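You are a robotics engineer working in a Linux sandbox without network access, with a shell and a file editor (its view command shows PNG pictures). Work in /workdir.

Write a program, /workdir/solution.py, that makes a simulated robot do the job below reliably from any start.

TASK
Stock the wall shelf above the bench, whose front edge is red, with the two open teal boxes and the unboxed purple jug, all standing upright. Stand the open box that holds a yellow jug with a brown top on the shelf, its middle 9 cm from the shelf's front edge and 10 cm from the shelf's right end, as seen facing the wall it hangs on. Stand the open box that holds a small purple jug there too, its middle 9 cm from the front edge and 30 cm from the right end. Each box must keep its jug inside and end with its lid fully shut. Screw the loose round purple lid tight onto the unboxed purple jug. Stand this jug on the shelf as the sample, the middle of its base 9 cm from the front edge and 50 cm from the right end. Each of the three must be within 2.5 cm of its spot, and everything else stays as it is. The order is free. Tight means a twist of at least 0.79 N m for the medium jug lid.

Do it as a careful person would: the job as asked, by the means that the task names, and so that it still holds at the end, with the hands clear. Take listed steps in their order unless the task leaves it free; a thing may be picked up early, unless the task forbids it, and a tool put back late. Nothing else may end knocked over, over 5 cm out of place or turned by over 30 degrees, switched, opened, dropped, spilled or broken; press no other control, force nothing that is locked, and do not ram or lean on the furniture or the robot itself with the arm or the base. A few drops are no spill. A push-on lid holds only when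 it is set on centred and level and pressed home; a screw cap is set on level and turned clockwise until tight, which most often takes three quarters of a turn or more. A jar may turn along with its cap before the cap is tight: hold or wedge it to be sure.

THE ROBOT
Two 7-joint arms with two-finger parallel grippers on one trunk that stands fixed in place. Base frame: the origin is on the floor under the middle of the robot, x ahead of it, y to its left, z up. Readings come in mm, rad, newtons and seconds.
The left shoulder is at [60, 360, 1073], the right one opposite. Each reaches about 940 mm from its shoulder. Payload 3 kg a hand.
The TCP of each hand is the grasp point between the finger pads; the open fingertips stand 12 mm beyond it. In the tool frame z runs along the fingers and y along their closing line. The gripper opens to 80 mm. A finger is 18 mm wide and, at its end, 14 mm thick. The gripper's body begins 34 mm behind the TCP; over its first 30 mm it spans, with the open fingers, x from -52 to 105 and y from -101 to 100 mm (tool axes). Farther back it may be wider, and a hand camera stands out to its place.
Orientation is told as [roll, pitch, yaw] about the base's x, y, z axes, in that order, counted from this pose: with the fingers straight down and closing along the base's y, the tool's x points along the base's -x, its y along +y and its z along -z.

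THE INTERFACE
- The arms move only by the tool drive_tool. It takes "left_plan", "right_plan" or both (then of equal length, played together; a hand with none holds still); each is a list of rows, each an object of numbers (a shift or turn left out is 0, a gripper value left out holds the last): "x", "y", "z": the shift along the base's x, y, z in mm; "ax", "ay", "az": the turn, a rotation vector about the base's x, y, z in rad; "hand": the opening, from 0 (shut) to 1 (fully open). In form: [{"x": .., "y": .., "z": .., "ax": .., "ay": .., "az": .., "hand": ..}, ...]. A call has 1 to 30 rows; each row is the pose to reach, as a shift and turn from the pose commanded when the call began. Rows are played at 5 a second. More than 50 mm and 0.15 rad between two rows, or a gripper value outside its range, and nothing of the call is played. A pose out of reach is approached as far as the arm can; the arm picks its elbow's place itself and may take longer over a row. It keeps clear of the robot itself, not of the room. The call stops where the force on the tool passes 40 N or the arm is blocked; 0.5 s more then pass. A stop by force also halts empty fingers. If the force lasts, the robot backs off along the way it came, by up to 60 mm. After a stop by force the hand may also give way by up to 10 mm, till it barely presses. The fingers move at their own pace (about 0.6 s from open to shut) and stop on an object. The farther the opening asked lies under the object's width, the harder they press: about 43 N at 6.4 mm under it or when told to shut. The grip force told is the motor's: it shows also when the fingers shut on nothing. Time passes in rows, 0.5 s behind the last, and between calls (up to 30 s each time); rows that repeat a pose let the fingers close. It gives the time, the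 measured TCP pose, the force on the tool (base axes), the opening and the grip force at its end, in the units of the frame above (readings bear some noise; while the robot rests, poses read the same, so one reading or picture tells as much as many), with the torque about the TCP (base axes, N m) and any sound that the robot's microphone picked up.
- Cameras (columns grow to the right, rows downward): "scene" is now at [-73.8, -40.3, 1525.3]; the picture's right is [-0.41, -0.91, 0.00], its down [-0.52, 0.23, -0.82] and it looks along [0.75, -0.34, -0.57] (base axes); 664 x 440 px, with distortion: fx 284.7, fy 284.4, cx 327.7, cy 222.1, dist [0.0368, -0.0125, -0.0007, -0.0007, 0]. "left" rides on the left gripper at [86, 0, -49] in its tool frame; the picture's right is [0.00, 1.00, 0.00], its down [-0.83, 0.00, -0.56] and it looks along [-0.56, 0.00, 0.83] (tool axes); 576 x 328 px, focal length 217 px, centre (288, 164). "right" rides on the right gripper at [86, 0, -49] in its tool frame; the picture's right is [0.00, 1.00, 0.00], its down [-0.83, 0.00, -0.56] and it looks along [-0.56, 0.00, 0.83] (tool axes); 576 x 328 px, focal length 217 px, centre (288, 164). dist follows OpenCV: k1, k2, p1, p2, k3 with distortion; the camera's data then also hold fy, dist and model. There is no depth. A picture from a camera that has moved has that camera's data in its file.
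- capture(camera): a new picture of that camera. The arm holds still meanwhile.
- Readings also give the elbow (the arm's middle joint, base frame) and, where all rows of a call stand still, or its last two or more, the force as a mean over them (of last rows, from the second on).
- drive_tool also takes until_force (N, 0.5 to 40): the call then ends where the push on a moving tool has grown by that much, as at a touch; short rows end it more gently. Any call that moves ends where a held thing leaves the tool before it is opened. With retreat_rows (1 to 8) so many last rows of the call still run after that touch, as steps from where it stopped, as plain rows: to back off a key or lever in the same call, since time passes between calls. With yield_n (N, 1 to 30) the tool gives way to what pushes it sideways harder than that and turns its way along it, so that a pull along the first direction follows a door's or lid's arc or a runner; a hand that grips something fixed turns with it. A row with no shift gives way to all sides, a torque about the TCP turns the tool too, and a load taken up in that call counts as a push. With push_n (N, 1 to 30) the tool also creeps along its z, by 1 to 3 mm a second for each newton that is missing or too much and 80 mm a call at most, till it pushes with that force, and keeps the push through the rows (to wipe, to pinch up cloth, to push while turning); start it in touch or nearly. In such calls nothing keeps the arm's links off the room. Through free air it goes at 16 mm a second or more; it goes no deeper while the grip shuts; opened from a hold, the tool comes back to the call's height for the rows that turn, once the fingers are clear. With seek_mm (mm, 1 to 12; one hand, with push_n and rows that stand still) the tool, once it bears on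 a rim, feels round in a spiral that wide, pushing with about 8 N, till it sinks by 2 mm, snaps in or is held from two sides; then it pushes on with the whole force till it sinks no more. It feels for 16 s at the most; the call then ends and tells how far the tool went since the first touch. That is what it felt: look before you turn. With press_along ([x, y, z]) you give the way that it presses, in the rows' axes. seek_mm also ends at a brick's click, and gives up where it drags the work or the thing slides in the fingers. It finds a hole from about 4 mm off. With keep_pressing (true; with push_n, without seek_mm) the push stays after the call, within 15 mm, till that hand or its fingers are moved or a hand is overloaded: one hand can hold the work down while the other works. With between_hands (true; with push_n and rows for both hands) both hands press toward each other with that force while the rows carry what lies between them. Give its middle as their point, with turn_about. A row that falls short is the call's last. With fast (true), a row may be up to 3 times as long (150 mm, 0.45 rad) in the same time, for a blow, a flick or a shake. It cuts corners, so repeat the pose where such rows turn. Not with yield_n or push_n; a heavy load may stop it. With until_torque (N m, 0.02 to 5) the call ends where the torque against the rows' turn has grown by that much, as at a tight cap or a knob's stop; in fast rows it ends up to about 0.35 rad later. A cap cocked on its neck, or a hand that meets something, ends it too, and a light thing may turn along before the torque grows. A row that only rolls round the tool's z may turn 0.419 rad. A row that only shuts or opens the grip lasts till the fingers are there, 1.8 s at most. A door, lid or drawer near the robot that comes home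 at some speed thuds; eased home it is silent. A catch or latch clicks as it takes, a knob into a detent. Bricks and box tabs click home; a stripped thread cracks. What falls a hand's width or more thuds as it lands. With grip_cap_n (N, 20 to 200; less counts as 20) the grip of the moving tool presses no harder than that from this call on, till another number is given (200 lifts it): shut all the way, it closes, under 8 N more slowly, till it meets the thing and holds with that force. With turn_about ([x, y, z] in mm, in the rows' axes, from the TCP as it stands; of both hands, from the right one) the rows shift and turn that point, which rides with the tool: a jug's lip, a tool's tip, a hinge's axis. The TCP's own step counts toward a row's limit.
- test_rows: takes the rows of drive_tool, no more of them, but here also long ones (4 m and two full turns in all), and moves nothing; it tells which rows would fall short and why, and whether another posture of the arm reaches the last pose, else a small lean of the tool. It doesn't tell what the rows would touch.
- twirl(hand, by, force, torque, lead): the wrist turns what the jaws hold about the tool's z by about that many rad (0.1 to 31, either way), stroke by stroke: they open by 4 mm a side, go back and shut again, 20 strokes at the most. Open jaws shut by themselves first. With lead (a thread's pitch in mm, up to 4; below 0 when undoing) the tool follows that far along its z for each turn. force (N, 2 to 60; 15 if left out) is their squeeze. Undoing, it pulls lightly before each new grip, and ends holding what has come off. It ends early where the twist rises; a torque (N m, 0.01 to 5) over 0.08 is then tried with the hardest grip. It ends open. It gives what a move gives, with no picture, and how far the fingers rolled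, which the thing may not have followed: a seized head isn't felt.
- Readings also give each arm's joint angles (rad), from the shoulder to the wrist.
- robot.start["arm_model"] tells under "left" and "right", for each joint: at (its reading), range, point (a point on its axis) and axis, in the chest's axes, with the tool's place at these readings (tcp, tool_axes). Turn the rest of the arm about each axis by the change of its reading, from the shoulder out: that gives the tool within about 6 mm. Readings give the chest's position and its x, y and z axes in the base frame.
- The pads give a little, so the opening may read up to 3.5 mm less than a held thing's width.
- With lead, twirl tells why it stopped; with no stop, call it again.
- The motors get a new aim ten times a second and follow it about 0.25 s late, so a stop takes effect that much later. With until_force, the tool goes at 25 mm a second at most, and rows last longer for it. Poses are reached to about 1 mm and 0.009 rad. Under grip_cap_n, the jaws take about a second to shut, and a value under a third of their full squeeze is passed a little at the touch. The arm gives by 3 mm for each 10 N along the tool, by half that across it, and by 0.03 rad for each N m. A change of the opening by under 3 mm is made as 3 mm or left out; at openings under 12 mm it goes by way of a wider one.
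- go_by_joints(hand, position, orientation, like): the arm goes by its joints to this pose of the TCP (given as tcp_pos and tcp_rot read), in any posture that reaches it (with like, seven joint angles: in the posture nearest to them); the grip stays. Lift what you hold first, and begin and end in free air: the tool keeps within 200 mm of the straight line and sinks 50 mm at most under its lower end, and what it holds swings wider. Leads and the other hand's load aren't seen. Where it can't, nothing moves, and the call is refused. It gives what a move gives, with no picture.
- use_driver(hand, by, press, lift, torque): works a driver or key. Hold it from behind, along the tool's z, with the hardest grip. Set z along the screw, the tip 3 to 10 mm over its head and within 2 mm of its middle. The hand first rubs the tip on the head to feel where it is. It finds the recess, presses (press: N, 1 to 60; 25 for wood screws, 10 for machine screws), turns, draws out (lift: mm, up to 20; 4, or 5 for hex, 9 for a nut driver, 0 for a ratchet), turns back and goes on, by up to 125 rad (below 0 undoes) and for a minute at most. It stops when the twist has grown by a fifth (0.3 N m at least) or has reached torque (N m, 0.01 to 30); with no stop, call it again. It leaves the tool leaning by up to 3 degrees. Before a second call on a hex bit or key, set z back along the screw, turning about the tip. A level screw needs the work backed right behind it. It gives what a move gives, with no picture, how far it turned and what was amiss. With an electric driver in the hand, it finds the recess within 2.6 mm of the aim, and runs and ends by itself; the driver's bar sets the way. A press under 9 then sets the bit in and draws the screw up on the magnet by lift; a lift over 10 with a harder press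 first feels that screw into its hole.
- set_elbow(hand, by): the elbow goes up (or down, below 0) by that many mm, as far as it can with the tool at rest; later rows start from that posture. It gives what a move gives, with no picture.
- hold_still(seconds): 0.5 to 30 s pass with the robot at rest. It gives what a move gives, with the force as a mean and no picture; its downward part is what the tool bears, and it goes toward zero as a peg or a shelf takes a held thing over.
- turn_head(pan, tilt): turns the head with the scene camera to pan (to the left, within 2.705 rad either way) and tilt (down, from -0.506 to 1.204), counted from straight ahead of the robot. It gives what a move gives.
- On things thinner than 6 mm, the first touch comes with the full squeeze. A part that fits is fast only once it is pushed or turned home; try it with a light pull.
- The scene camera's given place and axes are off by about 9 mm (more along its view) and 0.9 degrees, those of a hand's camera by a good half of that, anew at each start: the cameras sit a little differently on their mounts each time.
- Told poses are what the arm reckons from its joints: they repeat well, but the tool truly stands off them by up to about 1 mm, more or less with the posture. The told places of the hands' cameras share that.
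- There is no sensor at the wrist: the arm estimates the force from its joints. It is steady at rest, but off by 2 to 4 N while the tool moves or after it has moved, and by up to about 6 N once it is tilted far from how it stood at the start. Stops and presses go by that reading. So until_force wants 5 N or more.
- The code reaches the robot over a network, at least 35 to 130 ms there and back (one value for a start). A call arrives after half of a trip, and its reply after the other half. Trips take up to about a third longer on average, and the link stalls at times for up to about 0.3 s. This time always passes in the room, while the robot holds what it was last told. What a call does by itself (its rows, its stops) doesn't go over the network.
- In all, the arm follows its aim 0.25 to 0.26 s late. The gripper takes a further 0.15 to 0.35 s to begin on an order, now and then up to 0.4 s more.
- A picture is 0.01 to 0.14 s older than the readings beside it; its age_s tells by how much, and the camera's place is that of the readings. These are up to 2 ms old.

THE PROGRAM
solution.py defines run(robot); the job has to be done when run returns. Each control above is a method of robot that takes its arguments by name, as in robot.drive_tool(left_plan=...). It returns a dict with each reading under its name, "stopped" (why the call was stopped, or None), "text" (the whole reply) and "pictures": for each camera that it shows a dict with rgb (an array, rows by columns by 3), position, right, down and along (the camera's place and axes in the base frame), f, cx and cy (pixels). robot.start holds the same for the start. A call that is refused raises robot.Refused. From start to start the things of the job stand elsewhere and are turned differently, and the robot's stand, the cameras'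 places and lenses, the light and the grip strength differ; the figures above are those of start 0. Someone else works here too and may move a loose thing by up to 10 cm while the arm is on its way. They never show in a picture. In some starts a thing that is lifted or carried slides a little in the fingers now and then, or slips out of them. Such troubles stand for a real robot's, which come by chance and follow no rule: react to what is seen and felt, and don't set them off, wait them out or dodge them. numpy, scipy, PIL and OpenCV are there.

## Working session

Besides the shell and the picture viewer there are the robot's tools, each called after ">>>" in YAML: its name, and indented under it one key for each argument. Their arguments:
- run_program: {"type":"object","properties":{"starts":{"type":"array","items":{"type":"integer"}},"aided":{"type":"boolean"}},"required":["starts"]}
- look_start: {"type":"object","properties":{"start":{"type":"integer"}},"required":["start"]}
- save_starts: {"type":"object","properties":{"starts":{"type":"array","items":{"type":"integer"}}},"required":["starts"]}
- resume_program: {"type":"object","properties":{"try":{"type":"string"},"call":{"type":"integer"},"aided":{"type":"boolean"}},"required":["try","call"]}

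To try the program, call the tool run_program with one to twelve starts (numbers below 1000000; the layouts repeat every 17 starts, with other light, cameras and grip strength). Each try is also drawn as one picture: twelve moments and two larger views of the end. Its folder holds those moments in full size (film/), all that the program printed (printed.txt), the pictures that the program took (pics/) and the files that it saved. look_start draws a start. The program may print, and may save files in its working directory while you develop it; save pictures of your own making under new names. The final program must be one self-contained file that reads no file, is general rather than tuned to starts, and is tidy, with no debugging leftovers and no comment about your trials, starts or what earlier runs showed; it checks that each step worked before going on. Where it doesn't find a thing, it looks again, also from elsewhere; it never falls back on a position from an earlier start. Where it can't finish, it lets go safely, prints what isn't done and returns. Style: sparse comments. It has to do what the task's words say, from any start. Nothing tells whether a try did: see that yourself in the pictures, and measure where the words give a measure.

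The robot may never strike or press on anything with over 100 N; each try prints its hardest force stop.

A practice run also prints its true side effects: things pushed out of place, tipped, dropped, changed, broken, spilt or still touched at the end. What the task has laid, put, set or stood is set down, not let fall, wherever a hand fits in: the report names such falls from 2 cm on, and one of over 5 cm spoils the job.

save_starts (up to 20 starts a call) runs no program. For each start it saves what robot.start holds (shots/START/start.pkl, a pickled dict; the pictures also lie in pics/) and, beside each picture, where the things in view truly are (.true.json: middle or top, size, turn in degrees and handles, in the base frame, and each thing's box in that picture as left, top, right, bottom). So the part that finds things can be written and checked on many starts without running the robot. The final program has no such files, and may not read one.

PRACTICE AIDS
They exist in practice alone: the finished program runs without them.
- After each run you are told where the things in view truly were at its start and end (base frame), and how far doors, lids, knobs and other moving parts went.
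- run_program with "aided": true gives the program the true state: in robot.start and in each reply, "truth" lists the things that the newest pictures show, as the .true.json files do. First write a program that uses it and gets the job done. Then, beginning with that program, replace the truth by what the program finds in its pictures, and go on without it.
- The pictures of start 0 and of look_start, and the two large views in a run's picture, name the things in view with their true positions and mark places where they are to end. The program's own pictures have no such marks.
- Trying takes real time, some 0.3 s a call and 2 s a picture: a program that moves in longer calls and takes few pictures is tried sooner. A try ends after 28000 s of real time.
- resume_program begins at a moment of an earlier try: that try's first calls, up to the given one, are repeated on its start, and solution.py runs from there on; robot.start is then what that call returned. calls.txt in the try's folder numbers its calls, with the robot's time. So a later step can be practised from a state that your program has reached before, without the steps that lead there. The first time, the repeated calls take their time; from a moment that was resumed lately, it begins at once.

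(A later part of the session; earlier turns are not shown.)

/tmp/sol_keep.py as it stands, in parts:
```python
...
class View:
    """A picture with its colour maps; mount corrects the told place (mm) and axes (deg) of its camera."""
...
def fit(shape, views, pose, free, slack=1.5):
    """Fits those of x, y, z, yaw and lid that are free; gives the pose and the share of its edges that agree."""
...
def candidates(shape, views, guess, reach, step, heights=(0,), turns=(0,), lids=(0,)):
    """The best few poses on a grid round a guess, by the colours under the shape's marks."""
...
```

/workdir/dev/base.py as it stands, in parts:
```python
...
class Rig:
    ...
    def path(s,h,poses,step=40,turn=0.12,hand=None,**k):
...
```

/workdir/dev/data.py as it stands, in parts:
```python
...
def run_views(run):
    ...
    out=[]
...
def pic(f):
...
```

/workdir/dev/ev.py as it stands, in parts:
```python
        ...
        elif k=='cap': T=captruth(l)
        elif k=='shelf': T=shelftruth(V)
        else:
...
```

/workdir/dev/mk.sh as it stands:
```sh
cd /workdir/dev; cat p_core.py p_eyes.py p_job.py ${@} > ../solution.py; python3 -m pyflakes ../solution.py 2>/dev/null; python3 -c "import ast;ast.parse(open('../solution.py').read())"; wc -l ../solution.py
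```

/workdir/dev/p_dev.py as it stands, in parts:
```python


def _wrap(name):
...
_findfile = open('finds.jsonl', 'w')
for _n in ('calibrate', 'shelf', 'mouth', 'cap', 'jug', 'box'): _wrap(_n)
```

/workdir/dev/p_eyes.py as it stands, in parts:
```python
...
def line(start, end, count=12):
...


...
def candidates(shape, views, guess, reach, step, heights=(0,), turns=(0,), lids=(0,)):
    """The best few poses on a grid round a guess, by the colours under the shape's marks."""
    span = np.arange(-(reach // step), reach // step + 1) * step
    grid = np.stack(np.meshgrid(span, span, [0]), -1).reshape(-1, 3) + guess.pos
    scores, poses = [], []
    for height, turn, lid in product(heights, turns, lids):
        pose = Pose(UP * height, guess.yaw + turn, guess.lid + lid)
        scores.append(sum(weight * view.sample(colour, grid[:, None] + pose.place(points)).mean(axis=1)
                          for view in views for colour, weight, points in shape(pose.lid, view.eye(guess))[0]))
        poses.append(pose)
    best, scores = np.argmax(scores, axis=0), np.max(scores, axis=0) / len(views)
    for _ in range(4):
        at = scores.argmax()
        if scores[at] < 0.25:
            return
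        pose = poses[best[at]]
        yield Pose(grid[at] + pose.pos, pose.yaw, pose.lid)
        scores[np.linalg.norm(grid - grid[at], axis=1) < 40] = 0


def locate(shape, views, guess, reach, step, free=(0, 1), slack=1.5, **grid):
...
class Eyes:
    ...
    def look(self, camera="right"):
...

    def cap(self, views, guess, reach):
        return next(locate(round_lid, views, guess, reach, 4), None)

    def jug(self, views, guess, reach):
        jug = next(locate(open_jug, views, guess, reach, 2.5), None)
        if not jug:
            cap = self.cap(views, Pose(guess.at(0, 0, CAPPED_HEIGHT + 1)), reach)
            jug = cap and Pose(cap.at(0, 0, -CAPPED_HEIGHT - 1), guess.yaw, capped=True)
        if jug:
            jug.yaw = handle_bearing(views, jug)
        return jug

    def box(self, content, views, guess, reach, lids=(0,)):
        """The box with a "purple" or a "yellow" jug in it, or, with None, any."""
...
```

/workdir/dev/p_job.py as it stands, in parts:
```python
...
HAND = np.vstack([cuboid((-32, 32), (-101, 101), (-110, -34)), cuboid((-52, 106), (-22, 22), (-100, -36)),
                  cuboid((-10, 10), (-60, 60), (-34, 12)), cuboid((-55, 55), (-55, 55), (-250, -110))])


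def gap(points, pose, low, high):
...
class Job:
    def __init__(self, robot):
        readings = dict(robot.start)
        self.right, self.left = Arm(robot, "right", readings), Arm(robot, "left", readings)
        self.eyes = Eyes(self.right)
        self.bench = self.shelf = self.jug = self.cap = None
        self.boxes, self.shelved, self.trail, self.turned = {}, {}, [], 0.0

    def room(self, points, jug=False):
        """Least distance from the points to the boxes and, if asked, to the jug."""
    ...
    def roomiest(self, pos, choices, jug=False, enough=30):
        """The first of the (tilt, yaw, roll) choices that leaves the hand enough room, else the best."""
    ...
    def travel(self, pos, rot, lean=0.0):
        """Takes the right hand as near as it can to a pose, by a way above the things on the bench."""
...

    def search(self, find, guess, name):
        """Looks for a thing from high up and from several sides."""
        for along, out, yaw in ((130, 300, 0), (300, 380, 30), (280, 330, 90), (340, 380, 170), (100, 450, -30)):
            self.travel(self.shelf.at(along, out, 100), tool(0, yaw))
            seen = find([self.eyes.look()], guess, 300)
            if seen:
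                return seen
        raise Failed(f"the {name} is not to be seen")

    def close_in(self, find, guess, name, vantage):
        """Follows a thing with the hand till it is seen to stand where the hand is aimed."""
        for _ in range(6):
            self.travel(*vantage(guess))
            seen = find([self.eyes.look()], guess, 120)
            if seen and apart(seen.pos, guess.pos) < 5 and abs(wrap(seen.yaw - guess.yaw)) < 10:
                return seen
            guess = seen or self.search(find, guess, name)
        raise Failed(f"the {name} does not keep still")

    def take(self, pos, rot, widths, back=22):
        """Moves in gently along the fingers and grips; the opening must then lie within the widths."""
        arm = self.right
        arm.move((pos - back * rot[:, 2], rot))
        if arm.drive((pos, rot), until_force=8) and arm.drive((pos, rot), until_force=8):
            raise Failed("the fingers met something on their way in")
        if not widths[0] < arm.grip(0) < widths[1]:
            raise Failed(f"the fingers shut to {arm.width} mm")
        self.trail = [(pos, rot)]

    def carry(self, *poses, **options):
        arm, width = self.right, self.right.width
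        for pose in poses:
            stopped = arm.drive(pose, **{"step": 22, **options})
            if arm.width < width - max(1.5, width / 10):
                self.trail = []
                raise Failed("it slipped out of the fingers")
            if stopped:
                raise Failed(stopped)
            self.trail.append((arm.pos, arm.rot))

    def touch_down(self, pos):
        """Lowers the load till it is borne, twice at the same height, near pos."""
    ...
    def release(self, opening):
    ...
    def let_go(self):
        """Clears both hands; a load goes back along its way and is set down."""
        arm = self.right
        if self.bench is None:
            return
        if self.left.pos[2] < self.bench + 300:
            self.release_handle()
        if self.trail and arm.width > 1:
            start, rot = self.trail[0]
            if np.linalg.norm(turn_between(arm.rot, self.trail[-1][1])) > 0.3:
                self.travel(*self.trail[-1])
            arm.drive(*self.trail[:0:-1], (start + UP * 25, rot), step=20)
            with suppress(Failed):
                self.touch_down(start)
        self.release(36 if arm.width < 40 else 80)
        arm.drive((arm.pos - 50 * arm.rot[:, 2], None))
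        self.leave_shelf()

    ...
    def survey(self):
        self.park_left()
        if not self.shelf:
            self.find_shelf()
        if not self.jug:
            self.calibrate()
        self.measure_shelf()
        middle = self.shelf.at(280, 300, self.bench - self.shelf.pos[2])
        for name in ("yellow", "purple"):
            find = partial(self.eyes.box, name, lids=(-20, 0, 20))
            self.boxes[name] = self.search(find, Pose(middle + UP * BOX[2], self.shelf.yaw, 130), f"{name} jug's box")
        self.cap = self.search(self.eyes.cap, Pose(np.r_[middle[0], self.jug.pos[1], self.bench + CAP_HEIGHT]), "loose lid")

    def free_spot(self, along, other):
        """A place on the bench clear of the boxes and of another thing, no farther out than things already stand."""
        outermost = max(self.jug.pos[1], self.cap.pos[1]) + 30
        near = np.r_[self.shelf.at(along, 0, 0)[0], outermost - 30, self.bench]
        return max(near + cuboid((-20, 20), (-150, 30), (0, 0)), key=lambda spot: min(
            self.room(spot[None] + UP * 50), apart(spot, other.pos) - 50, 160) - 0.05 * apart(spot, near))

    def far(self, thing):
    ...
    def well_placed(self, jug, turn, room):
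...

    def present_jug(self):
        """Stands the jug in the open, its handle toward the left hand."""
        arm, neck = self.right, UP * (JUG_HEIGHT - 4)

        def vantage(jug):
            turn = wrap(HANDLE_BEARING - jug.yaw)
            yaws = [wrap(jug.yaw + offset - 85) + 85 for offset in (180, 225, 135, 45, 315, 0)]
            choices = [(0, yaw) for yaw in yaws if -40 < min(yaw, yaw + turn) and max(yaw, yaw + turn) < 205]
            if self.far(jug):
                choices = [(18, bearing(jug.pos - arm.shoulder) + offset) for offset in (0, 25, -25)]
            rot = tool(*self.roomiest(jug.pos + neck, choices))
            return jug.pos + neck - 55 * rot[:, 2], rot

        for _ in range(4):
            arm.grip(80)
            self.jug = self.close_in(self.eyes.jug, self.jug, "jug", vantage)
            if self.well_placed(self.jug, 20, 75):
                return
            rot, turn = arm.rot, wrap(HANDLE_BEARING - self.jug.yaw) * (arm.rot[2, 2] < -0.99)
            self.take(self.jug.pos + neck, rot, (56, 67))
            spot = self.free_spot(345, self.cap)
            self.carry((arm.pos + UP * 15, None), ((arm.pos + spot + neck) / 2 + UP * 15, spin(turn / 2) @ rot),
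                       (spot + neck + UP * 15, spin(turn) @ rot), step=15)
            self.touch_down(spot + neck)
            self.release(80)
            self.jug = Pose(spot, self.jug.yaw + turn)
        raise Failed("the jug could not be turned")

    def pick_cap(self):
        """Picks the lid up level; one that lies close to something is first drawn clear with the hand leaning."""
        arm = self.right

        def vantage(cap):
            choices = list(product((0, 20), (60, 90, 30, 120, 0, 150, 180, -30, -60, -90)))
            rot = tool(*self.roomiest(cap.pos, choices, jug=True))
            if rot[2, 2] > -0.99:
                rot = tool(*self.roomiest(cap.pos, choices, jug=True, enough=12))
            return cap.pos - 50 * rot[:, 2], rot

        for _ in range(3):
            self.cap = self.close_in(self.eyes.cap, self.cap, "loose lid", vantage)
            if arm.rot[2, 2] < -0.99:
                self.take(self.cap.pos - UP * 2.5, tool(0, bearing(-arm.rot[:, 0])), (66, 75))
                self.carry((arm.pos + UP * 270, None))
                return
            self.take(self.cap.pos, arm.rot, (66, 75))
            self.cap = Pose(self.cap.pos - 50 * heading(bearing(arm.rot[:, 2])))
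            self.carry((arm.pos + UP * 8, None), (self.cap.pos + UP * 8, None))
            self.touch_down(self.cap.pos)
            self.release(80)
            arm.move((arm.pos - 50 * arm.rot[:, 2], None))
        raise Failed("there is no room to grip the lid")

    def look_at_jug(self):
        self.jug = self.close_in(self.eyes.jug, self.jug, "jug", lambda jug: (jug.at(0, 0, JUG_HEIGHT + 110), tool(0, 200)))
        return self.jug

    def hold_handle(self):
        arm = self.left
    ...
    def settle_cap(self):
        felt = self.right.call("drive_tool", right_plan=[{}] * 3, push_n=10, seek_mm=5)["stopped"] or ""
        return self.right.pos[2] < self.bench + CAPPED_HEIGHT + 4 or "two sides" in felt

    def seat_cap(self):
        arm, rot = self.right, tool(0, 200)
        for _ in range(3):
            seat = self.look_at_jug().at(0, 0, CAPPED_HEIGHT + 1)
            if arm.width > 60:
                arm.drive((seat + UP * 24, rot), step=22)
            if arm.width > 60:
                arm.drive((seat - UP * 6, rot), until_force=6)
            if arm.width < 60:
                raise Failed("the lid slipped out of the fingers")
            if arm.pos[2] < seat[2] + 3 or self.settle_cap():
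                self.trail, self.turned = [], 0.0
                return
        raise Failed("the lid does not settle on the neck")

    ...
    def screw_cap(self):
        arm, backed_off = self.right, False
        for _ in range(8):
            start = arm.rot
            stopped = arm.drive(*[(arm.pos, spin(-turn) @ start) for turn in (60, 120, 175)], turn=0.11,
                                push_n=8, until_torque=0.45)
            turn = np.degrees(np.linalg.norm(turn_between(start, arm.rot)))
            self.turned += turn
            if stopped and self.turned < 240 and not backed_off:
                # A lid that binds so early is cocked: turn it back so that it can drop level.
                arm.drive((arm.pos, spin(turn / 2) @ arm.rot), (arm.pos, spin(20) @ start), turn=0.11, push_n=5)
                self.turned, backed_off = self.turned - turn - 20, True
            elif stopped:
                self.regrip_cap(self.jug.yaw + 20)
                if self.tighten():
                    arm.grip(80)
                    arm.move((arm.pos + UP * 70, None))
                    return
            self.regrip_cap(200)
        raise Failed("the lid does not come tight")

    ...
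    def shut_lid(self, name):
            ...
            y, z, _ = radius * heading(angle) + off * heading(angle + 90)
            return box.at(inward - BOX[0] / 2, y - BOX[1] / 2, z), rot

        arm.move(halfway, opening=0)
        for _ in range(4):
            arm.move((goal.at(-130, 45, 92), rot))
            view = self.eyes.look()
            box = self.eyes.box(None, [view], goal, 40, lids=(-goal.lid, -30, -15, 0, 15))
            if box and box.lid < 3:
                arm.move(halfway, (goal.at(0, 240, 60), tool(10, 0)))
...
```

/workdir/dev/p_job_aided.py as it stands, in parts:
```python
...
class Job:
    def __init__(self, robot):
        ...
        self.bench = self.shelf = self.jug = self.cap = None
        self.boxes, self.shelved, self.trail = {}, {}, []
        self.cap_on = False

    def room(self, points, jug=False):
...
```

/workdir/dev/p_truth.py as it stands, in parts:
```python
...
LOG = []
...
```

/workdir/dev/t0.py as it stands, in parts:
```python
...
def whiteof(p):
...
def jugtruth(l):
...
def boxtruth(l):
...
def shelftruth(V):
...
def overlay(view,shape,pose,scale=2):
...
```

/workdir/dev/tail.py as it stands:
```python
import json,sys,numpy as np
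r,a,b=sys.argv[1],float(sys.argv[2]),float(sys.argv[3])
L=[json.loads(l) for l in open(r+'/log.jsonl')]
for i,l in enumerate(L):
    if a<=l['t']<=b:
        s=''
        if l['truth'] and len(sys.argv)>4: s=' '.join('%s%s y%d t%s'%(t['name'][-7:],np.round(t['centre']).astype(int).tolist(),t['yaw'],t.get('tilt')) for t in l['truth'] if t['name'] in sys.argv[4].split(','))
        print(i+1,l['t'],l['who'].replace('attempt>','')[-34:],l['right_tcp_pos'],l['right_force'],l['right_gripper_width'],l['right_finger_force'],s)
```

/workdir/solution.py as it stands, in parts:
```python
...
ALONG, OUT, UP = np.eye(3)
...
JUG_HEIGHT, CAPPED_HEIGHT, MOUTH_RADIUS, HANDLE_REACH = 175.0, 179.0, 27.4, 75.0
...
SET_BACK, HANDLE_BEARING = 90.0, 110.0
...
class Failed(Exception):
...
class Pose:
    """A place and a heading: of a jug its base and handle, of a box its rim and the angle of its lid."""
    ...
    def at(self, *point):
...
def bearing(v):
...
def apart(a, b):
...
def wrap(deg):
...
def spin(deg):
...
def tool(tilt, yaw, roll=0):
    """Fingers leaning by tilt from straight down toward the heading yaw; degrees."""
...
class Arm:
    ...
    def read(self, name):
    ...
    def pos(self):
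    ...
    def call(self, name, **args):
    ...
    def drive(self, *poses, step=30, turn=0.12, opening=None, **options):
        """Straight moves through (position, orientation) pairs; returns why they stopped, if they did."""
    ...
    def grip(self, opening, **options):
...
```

View /tmp/o.png

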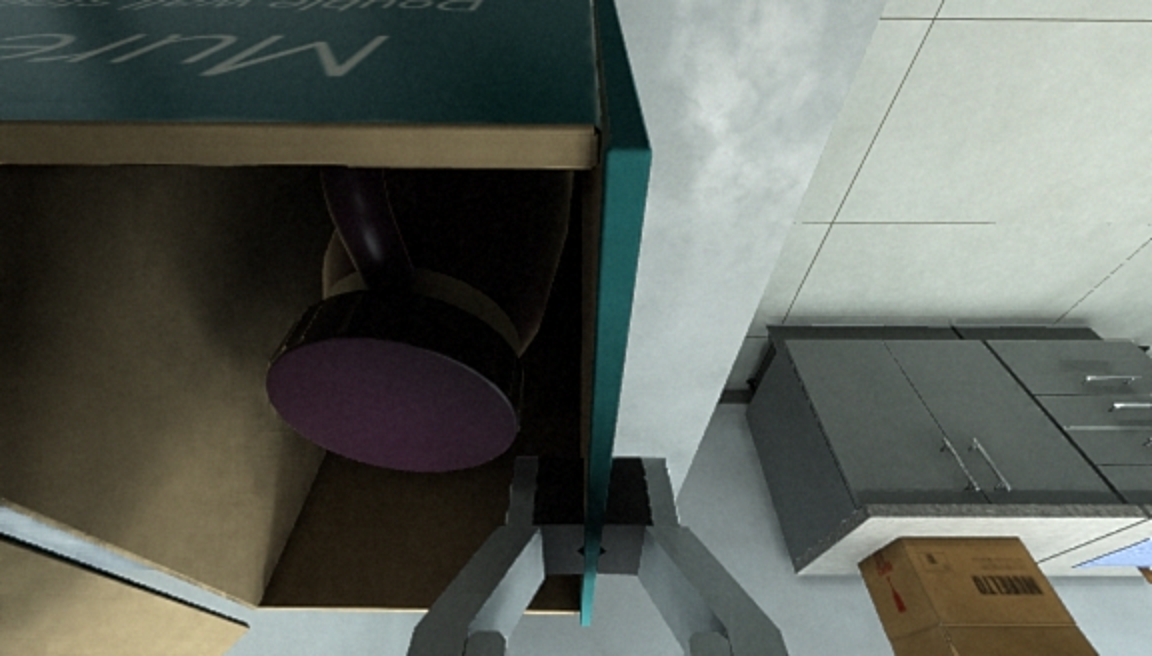

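```bash
cd /workdir/dev; python3 - <<'E'
s=open('p_job.py').read()
def rep(a,b):
    global s
    assert s.count(a)==1,(s.count(a),a)
    s=s.replace(a,b)
rep('''        self.boxes, self.shelved, self.trail, self.turned = {}, {}, [], 0.0
''','''        self.boxes, self.shelved, self.trail = {}, {}, []
        self.held = self.turned = 0.0
''')
rep('''    def search(self, find, guess, name):
        """Looks for a thing from high up and from several sides."""
        for along, out, yaw in ((130, 300, 0), (300, 380, 30), (280, 330, 90), (340, 380, 170), (100, 450, -30)):
''','''    def search(self, find, guess, name, first=0):
        """Looks for a thing from high up and from several sides."""
        for along, out, yaw in OUTLOOKS[first:] + OUTLOOKS[:first]:
''')
rep('''        for _ in range(6):
            self.travel(*vantage(guess))''','''        for count in range(6):
            self.travel(*vantage(guess))''')
rep("guess = seen or self.search(find, guess, name)","guess = seen or self.search(find, guess, name, count)")
rep('''(-55, 55), (-250, -110))])
''','''(-55, 55), (-250, -110))])
OUTLOOKS = [(130, 300, 0), (300, 380, 30), (280, 330, 90), (340, 380, 170), (100, 450, -30)]
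''')
rep('''        if arm.drive((pos, rot), until_force=8) and arm.drive((pos, rot), until_force=8):
            raise Failed("the fingers met something on their way in")
        if not widths[0] < arm.grip(0) < widths[1]:
            raise Failed(f"the fingers shut to {arm.width} mm")
        self.trail = [(pos, rot)]

    def carry(self, *poses, **options):
        arm, width = self.right, self.right.width
        for pose in poses:
            stopped = arm.drive(pose, **{"step": 22, **options})
            if arm.width < width - max(1.5, width / 10):
                self.trail = []
                raise Failed("it slipped out of the fingers")
            if stopped:
                raise Failed(stopped)
            self.trail.append((arm.pos, arm.rot))
''','''        if all(arm.drive((pos, rot), until_force=8, step=back / 8) for _ in range(2)):
            raise Failed("the fingers met something on their way in")
        if not widths[0] < arm.grip(0) < widths[1]:
            raise Failed(f"the fingers shut to {arm.width} mm")
        self.trail, self.held = [(pos, rot)], arm.width

    def carry(self, *poses, **options):
        arm = self.right
        for pose in poses:
            stopped = arm.drive(pose, **{"step": 22, **options})
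            if arm.width < self.held - max(1.5, self.held / 10):
                raise Failed("it slipped in the fingers")
            if stopped:
                raise Failed(stopped)
            self.trail.append((arm.pos, arm.rot))
''')
rep("        if self.trail and arm.width > 1:","        if self.trail and arm.grip(0) > 1:")
rep('''        self.cap = self.search(self.eyes.cap, Pose(''','''        self.cap = self.search(self.loose_cap, Pose(''')
rep('''    def free_spot(self''','''    def loose_cap(self, views, guess, reach):
        """The lid on the bench; the top of a jug may look like it, so the line of sight must be free."""
        caps = self.eyes.caps(views, guess, reach)
        return next((cap for cap in caps if self.room(line(cap.pos, views[0].place, 60), jug=True) > 0), None)

    def free_spot(self''')
rep("self.cap = self.close_in(self.eyes.cap, self.cap,","self.cap = self.close_in(self.loose_cap, self.cap,")
a=s.index("    def present_jug(self):"); b=s.index("    def pick_cap(self")
s=s[:a]+'''    def look_at_jug(self, yaw=200):
        self.jug = self.close_in(self.eyes.jug, self.jug, "jug", lambda jug: (jug.at(0, 0, JUG_HEIGHT + 110), tool(0, yaw)))
        return self.jug

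    def present_jug(self):
        """Stands the jug in the open, its handle toward the left hand."""
        arm, neck = self.right, UP * (JUG_HEIGHT - 4)
        arm.grip(80)
        for _ in range(5):
            jug = self.look_at_jug((self.jug.yaw + 55) % 180 + 35)
            if self.well_placed(jug, 20, 75):
                return
            turn = 0 if self.far(jug) else wrap(HANDLE_BEARING - jug.yaw)
            yaws = [wrap(jug.yaw + offset - 85) + 85 for offset in (180, 225, 135, 45, 315, 0)]
            choices = [(0, yaw) for yaw in yaws if -40 < min(yaw, yaw + turn) and max(yaw, yaw + turn) < 205]
            if self.far(jug):
                choices = [(18, bearing(jug.pos - arm.shoulder) + offset) for offset in (0, 25, -25)]
            rot = tool(*self.roomiest(jug.pos + neck, choices))
            self.travel(jug.pos + neck - 55 * rot[:, 2], rot)
            seen = self.eyes.jug([self.eyes.look()], jug, 120)
            if not seen or apart(seen.pos, jug.pos) > 5:
                continue
            self.take(seen.pos + neck, rot, (56, 67))
            spot = self.free_spot(345, self.cap)
            self.carry((arm.pos + UP * 15, None), ((arm.pos + spot + neck) / 2 + UP * 15, spin(turn / 2) @ rot),
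                       (spot + neck + UP * 15, spin(turn) @ rot), step=15)
            self.touch_down(spot + neck)
            self.release(80)
            self.jug = Pose(spot, jug.yaw + turn)
        raise Failed("the jug could not be turned")

'''+s[b:]
rep('''    def look_at_jug(self):
        self.jug = self.close_in(self.eyes.jug, self.jug, "jug", lambda jug: (jug.at(0, 0, JUG_HEIGHT + 110), tool(0, 200)))
        return self.jug

''','')
rep("self.take(self.cap.pos - UP * 2.5, tool(0,","self.take(self.cap.pos - UP, tool(0,")
rep('''        felt = self.right.call("drive_tool", right_plan=[{}] * 3, push_n=10, seek_mm=5)["stopped"] or ""
        return self.right.pos[2] < self.bench + CAPPED_HEIGHT + 4 or "two sides" in felt
''','''        """Presses the lid onto the neck and, if it rests on the rim, feels round till it sinks."""
        for options in ({}, {"seek_mm": 5}):
            felt = self.right.call("drive_tool", right_plan=[{}] * 3, push_n=10, **options)["stopped"] or ""
            if self.right.pos[2] < self.bench + CAPPED_HEIGHT + 5.5 or "two sides" in felt:
                return True
        return False
''')
rep("seat = self.look_at_jug().at(0, 0, CAPPED_HEIGHT + 1)","seat = self.look_at_jug().at(0, 0, CAPPED_HEIGHT + 2.5)")
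open('p_job.py','w').write(s)
s=open('p_eyes.py').read()
rep('''    def cap(self, views, guess, reach):
        return next(locate(round_lid, views, guess, reach, 4), None)
''','''    def caps(self, views, guess, reach):
        return locate(round_lid, views, guess, reach, 4)
''')
rep("cap = self.cap(views, Pose(guess.at(0, 0, CAPPED_HEIGHT + 1)), reach)","cap = next(self.caps(views, Pose(guess.at(0, 0, CAPPED_HEIGHT + 1)), reach), None)")
rep("    for _ in range(4):\n        at = scores.argmax()","    for _ in range(8):\n        at = scores.argmax()")
open('p_eyes.py','w').write(s)
s=open('p_dev.py').read()
rep("'mouth', 'cap', 'jug', 'box'): _wrap(_n)","""'mouth', 'jug', 'box', 'shelf_end'): _wrap(_n)
_lc = Job.loose_cap
def _lcw(self, *a):
    o = _lc(self, *a)
    who = '>'.join([x.name for x in traceback.extract_stack() if x.filename.endswith('solution.py')][2:-1])
    json.dump(dict(find='cap', who=who, t=self.right.readings['time_s'], out=o and [*o.pos, 0., 0., False], mount=self.eyes.mounts['right'].tolist(), n=len(LOG)), _findfile); _findfile.write('\\n'); _findfile.flush()
    if not o: print('   unseen cap', who)
    return o
Job.loose_cap = _lcw""")
open('p_dev.py','w').write(s)
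E
sed -i "s/elif k=='shelf':/elif k in('shelf','shelf_end'):/" ev.py
python3 -c "
for y in (90,100,110,120,124,126,150,180,-178,-150,0,60): print(y,(y+55)%180+35,end='; ')"
cat > t15.py <<'E'
from t0 import *
# why were the misses?
for r,t in (('017_start19',332.3),('017_start22',85.1),('017_start33',3.5)):
    r='/workdir/runs/'+r; V=run_views(r); l=[l for l in V if l['t']<=t+.01][-2:]
    print([(x['file'][-30:],x['who']) for x in l], jugtruth(l[0]) and jugtruth(l[0]).pos, jugtruth(l[1]) and jugtruth(l[1]).pos)
E
python3 t15.py; sh mk.sh p_truth.py p_dev.py
```

```text
90 180; 100 190; 110 200; 120 210; 124 214; 126 36; 150 60; 180 90; -178 92; -150 120; 0 90; 60 150; [('017_start19/pics/222_right.png', 'attempt>shut_lid>look'), ('017_start19/pics/230_right.png', 'attempt>shut_lid>look')] [ 773.2792385  -586.99756312 1200.        ] [ 773.2792385  -586.99756312 1200.        ]
[('017_start22/pics/063_right.png', 'attempt>cap_jug>pick_cap>close_in>look'), ('017_start22/pics/074_right.png', 'attempt>cap_jug>hold_handle>look_at_jug>close_in>look')] [563.20909047  -2.12829721 820.        ] [563.20909047  -2.12829721 820.        ]
[('017_start33/pics/003_right.png', 'attempt>survey>find_shelf>look'), ('017_start33/pics/004_scene.png', 'attempt>survey>find_shelf>look')] [651. -51. 820.] [651. -51. 820.]
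995 ../solution.py
```

```bash
cd /workdir; python3 - <<'E'
from PIL import Image; import numpy as np
fs=['runs/017_start19/pics/230_right.png','runs/017_start22/pics/074_right.png','runs/017_start33/pics/003_right.png','runs/017_start33/pics/004_scene.png']
ims=[np.array(Image.open(f).convert('RGB').resize((576,328))) for f in fs]
Image.fromarray(np.clip(np.vstack([np.hstack(ims[:2]),np.hstack(ims[2:])])*1.4,0,255).astype('uint8')).save('/tmp/o.png')
E
python3 dev/tail.py runs/017_start22 60 95 "medium vacuum jug" | grep look;  python3 dev/tail.py runs/017_start19 315 352 "small jug box lid" | cut -c1-200
```

```text
49 65.1 cap_jug>present_jug>close_in>look [640.6, -19.1, 1044.5] [2.3, 2.8, -1.5] 80.1 0.1 uum jug[633, -3, 907] y110 t0
53 71.3 cap_jug>pick_cap>close_in>look [422.6, -49.1, 886.1] [-0.2, 1.5, -1.0] 80.1 0.1 uum jug[558, 13, 907] y109 t0
59 84.2 e>look_at_jug>close_in>travel>jump [640.7, -18.1, 1119.6] [0.8, 0.3, -2.4] 70.2 32.5 
61 85.1 d_handle>look_at_jug>close_in>look [640.5, -18.1, 1104.6] [1.1, 0.3, -0.4] 70.2 32.5 uum jug[558, 13, 907] y109 t0
64 92.3 e>look_at_jug>close_in>search>look [407.2, -194.1, 1299.7] [1.6, 1.9, -1.1] 70.2 33.3 uum jug[558, 13, 907] y109 t0
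186 316.7 shut_lid>move>drive [312.6, -451.5, 1516.7] [0.3, 2.7, -5.0] 0.0 19.5 
187 319.1 shut_lid>move>drive [242.5, -535.5, 1484.5] [-0.1, 4.0, -4.9] 0.0 19.1 Traceback (most recent call last):
  File "/workdir/dev/tail.py", line 7, in <module>
    if l['truth'] and len(sys.argv)>4: s=' '.join('%s%s y%d t%s'%(t['name'][-7:],np.round(t['centre']).astype(int).tolist(),t['yaw'],t.get('tilt')) for t in l['truth'] if t['name'] in sys.argv[4].split(','))
                                         ~~~~~~~~^^^^^^^^^^^^^^^^^^^^^^^^^^^^^^^^^^^^^^^^^^^^^^^^^^^^^^^^^^^^^^^^^^^^^^^^^^^^^^^^^^^^^^^^^^^^^^^^^^^^^^^^^^^^^^^^^^^^^^^^^^^^^^^^^^^^^^^^^^^^^^^^^^^^^^^^^^^^^^
  File "/workdir/dev/tail.py", line 7, in <genexpr>
    if l['truth'] and len(sys.argv)>4: s=' '.join('%s%s y%d t%s'%(t['name'][-7:],np.round(t['centre']).astype(int).tolist(),t['yaw'],t.get('tilt')) for t in l['truth'] if t['name'] in sys.argv[4].split(','))
                                                                                                                            ~^^^^^^^
KeyError: 'yaw'
```

View /tmp/o.png

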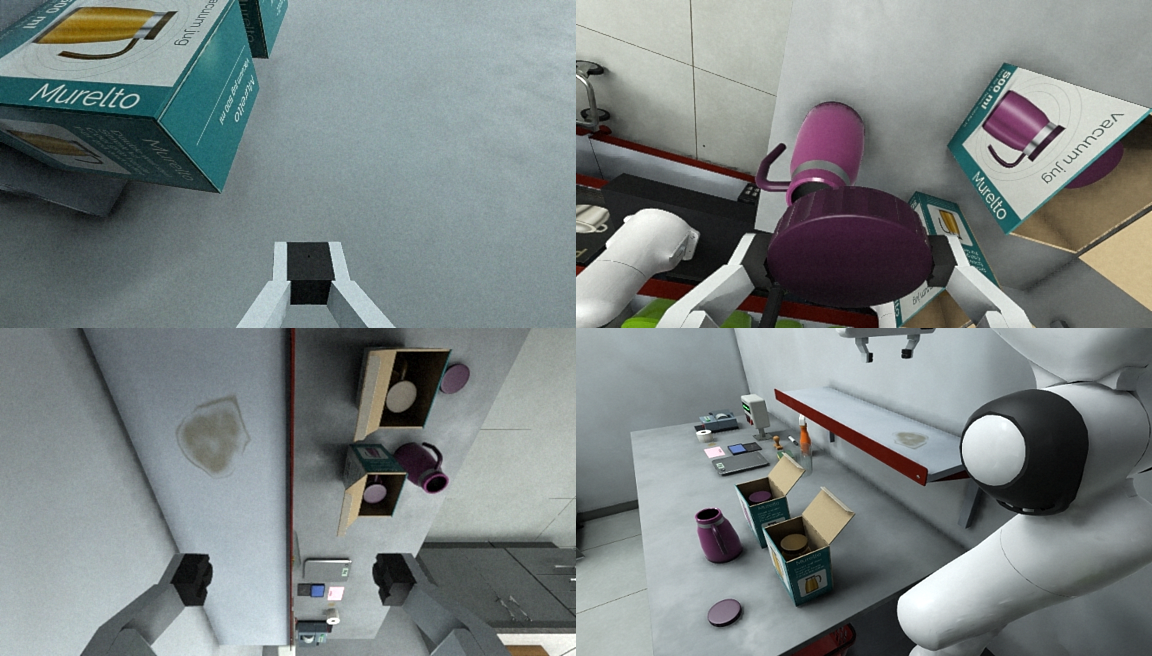

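```bash
cd /workdir/dev; sed -i "s/t\['yaw'\]/t.get('yaw',t.get('now',0))/" tail.py; cat > t16.py <<'E'
from t0 import *
for r in sorted(glob.glob('/workdir/runs/01[67]_*')):
    V=run_views(r); F=[json.loads(l) for l in open(r+'/finds.jsonl')]
    white=whiteof(pic(V[0]['file'])); mount=np.array(F[-1]['mount']); T=shelftruth(V); o=[]
    for l in V:
        if 'shut_lid' not in l['who']: continue
        v=View(pic(l['file']),white,mount); x=l['right_tcp_pos'][0]+130
        g=Pose([x,T.pos[1]-86,1393],0,99); B=min(boxtruth(l),key=lambda b:apart(b.pos,g.pos)); s='[%d]'%B.lid
        for p in list(candidates(carton,[v],g,40,5,turns=np.arange(-30,31,6),lids=(-99,-30,-15,0,15)))[:2]:
            q,sh=fit(carton,[v],p,(0,1,3,4)); s+=' %.0f/%.2f'%(q.lid,sh)
            if sh>.6: break
        o.append(s)
        if 'start19' in r and l['t']==332.3:
            p=next(candidates(carton,[v],g,40,5,turns=np.arange(-30,31,6),lids=(-99,-30,-15,0,15))); q=fit(carton,[v],p,(0,1,3,4))[0]
            print(p.pos-B.pos,p.yaw,q.pos-B.pos,q.yaw,B.yaw)
            Image.fromarray(np.hstack([overlay(v,carton,q,1.5),overlay(v,carton,Pose(B.pos,B.yaw,0),1.5)])).save('/tmp/o.png')
    print(r[-7:],' '.join(o))
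E
python3 t16.py; python3 - <<'E'
import json,glob,numpy as np,os
n=0
for r in sorted(glob.glob('/workdir/runs/0[01]*')):
    if not os.path.exists(r+'/log.jsonl'): continue
    L=[json.loads(l) for l in open(r+'/log.jsonl')]; last={}; held=False; out=[]; n+=1
    for l in L:
        if 1<l.get('right_gripper_width',80)<75 and l.get('right_finger_force',0)>15: 
            w=l['right_gripper_width']
            for k in list(last):
                if (w<6 and 'box' in k) or (w>50 and 'box' not in k and np.hypot(*(np.array(l['right_tcp_pos'])-last[k])[:2])<40): last.pop(k)
        for t in l.get('truth') or []:
            if t['name'] in('small jug box','medium vacuum jug','medium jug lid') and t['centre'][2]<930:
                c=np.array(t['centre']); k=t['name']+str(c[0]>550 if 'box' in t['name'] else '')
                if k in last and np.linalg.norm(c-last[k])>25: out.append('%s %s t%d %s'%(k[-8:],(c-last[k])[:2],l['t'],l['who'][-32:]))
                last[k]=c
    if out: print(r[-11:],out)
print(n)
E
```

```text
_start0 [99] 100/0.83 [0] -3/1.00 [99] 101/0.81 [0] -2/1.00
_start1 [98] 100/0.86 [0] -2/1.00 [99] 100/0.85 [0] -2/1.00
start11 [99] 103/0.81 [0] -3/0.98 [98] 102/0.81 [0] -2/1.00
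start12 [98] 101/0.81 [0] -3/1.00 [99] 102/0.81 [0] -2/1.00
_start3 [101] 101/0.86 [0] -3/1.00 [99] 100/0.83 [0] -3/1.00
_start4 [98] 100/0.88 [0] -3/1.00 [98] 100/0.84 [0] -2/1.00
_start6 [99] 101/0.85 [0] -3/1.00 [98] 100/0.84 [0] -3/1.00
_start7 [100] 100/0.82 [0] -2/1.00 [99] 101/0.82 [0] -2/1.00
[-7.6  7.   0.5] 0 [-1.34696747  3.40992802  0.5       ] -2.9432603033082256 -2.0
start19 [98] 99/0.81 [0] -2/1.00 [98] 99/0.82 [0] -2/1.00 [0] -2/1.00
start22 [99] 102/0.83 [0] -2/1.00 [99] 102/0.83 [0] -2/1.00
start25 [98] 100/0.82 [0] -2/1.00 [98] 100/0.84 [0] -2/1.00
start26 [98] 101/0.81 [0] -3/1.00
start27 [98] 100/0.82 [0] -2/1.00 [97] 99/0.84 [0] -2/1.00
start28 [99] 99/0.93 [0] -1/1.00 [99] 99/0.91 [0] -2/1.00
start30 [98] 101/0.81 [0] -3/1.00 [98] 101/0.80 [0] -2/0.92
start31 [100] 104/0.80 [0] -3/0.94 [99] 105/0.76 [0] -3/0.91
start32 [100] 103/0.80 [0] -3/1.00 [100] 102/0.79 [0] -2/1.00
start33 [97] 100/0.82 [0] -2/1.00 [98] 101/0.80 [0] -2/1.00
/013_start6 ['cuum jug [52. 36.] t32 ap_jug>present_jug>close_in>look', 'cuum jug [26. 17.] t36 ap_jug>present_jug>close_in>look']
014_start11 ['cuum jug [ 62. -47.] t55 t>cap_jug>pick_cap>close_in>look']
/014_start4 ['cuum jug [38. 46.] t37 ap_jug>present_jug>close_in>look']
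017_start22 ['cuum jug [-75.  16.] t71 t>cap_jug>pick_cap>close_in>look']
017_start26 ['cuum jug [62. -5.] t51 ap_jug>present_jug>close_in>look', 'cuum jug [26. -2.] t57 ap_jug>present_jug>close_in>look']
40
```

View /tmp/o.png

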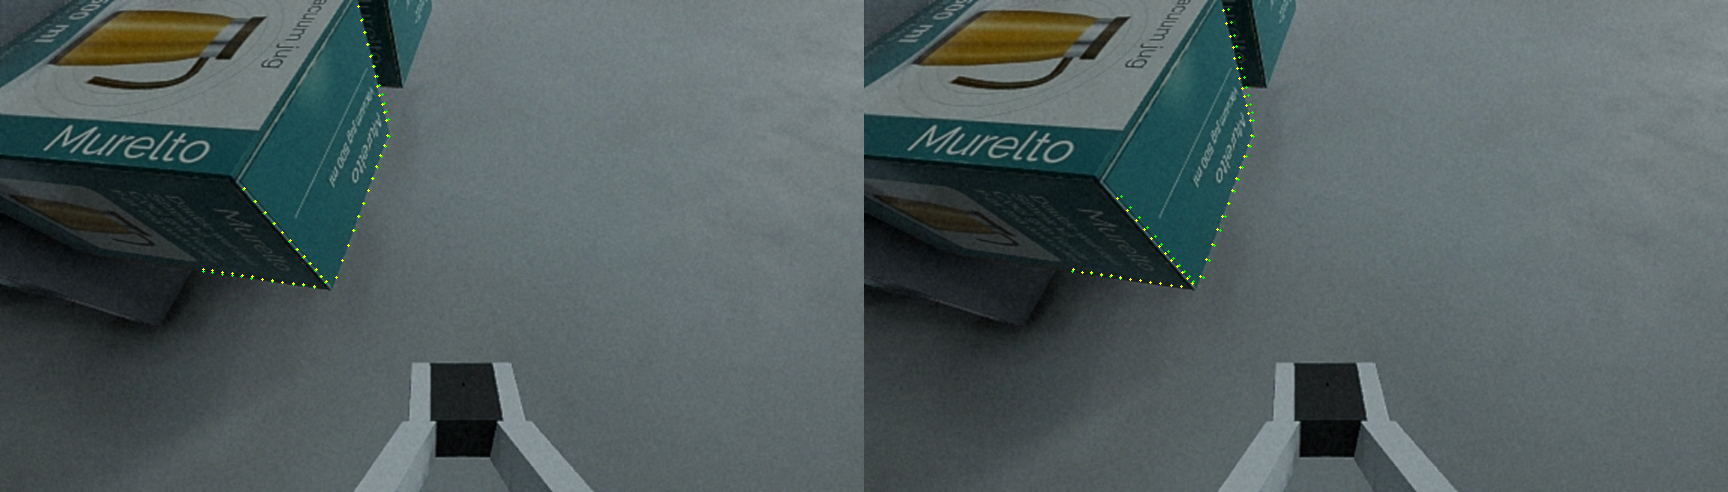

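```bash
cd /workdir/dev; cat > t17.py <<'E'
from t0 import *
r='/workdir/runs/017_start19'
V=run_views(r); F=[json.loads(l) for l in open(r+'/finds.jsonl')]
p=pic(V[0]['file']); px=p['rgb'].reshape(-1,3)+1.0; px=px[px[:,1]>=np.percentile(px[:,1],25)]; white=np.median(px/px[:,1:2],0)
mount=np.array(F[-1]['mount']); T=shelftruth(V)
l=[l for l in V if l['t']==332.3][0]; v=View(pic(l['file']),white,mount); B=min(boxtruth(l),key=lambda b:b.pos[0])
print(V[0]['file'],white,B.pos)
for d in [(0,0),(1,0),(2,0),(3,0),(0,1),(0,2),(0,3),(2,2),(-1,-1)]:
    g=Pose([375+d[0],T.pos[1]-86+d[1],1393],0,99); s=''
    for p in candidates(carton,[v],g,40,5,turns=np.arange(-30,31,6),lids=(-99,-30,-15,0,15)):
        q,sh=fit(carton,[v],p,(0,1,3,4)); s+=' %s y%.0f l%.0f -> %s %.0f %.0f/%.2f'%((p.pos-B.pos)[:2].round(),p.yaw,p.lid,(q.pos-B.pos)[:2].round(),q.yaw,q.lid,sh)
        if sh>.6: break
    print(d,s)
E
python3 t17.py
```

```text
/workdir/runs/017_start19/pics/003_right.png [0.90082645 1.         1.01587302] [ 375.  -578.  1392.5]
(0, 0)  [-5.  7.] y-6 l0 -> [-1.  3.] -3 -2/1.00
(1, 0)  [-14.  -3.] y0 l0 -> [-11.   6.] -1 1/0.54 [ 26. -13.] y-12 l0 -> [18.  4.] -2 5/0.35 [-14. -43.] y-12 l0 -> [ -2. -46.] -5 -3/0.29 [16. 27.] y18 l0 -> [21. 22.] 17 6/0.20 [-39.  37.] y-30 l0 -> [-42.  35.] -35 0/0.15
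(2, 0)  [-3.  2.] y-6 l0 -> [-1.  3.] -3 -2/1.00
(3, 0)  [-7.  2.] y0 l0 -> [-1.  3.] -3 -2/1.00
(0, 1)  [-5.  3.] y-6 l0 -> [-1.  3.] -3 -2/1.00
(0, 2)  [-5.  4.] y-6 l0 -> [-1.  3.] -3 -2/1.00
(0, 3)  [-5.  0.] y-6 l0 -> [-1.  3.] -3 -2/1.00
(2, 2)  [-8.  9.] y-6 l0 -> [-1.  3.] -3 -2/1.00
(-1, -1)  [-6.  6.] y-6 l0 -> [-1.  3.] -3 -2/1.00
```

```bash
cd /workdir/dev; python3 - <<'E'
s=open('p_eyes.py').read()
def rep(a,b):
    global s
    assert s.count(a)==1,(s.count(a),a)
    s=s.replace(a,b)
rep('''    best, scores = np.argmax(scores, axis=0), np.max(scores, axis=0) / len(views)
''','''    best, scores = np.argmax(scores, axis=0), np.max(scores, axis=0) / len(views)
    scores -= 0.05 * np.linalg.norm(grid - guess.pos, axis=1) / reach
''')
rep("axis=1) < 40] = 0","axis=1) < 10 + reach / 10] = 0")
open('p_eyes.py','w').write(s)
s=open('p_job.py').read()
rep("if box and box.lid < 3:","if box and box.lid < 1:")
open('p_job.py','w').write(s)
E
python3 t17.py | cut -c1-150; python3 t12.py | cut -c1-260 | grep -v "^.\{7\} CAP"; python3 t16.py | grep -v "\[0\] -./[01].[09].* \[0\] -./[01].[09]"; sh mk.sh p_truth.py p_dev.py
```

```text
/workdir/runs/017_start19/pics/003_right.png [0.90082645 1.         1.01587302] [ 375.  -578.  1392.5]
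(0, 0)  [-5.  7.] y-6 l0 -> [-1.  3.] -3 -2/1.00
(1, 0)  [-4. -3.] y-12 l0 -> [-1.  3.] -3 -2/1.00
(2, 0)  [-3.  2.] y-6 l0 -> [-1.  3.] -3 -2/1.00
(3, 0)  [-7.  2.] y0 l0 -> [-1.  3.] -3 -2/1.00
(0, 1)  [-5.  3.] y-6 l0 -> [-1.  3.] -3 -2/1.00
(0, 2)  [-5.  4.] y-6 l0 -> [-1.  3.] -3 -2/1.00
(0, 3)  [-5.  0.] y-6 l0 -> [-1.  3.] -3 -2/1.00
(2, 2)  [-3.  4.] y-12 l0 -> [-1.  3.] -3 -2/1.00
(-1, -1)  [-6.  1.] y-6 l0 -> [-1.  3.] -3 -2/1.00
start31 [ 664. -152.] sc0.61 sh0.53 | [ 740. -152.] sc0.57 sh0.76 | [ 627. -157.] sc0.51 sh0.58 | CAP sc0.47 sh1.00 | [ 844. -324.] sc0.46 sh0.91 | [ 739. -151.] sc0.39 sh0.79 | [ 650. -186.] sc0.38 sh0.30 | [ 740. -155.] sc0.31 sh0.79
[-2.6 -3.   0.5] -6 [-1.329633    3.39381764  0.5       ] -2.971145817845718 -2.0
start26 [98] 101/0.81 [0] -3/1.00
996 ../solution.py
```

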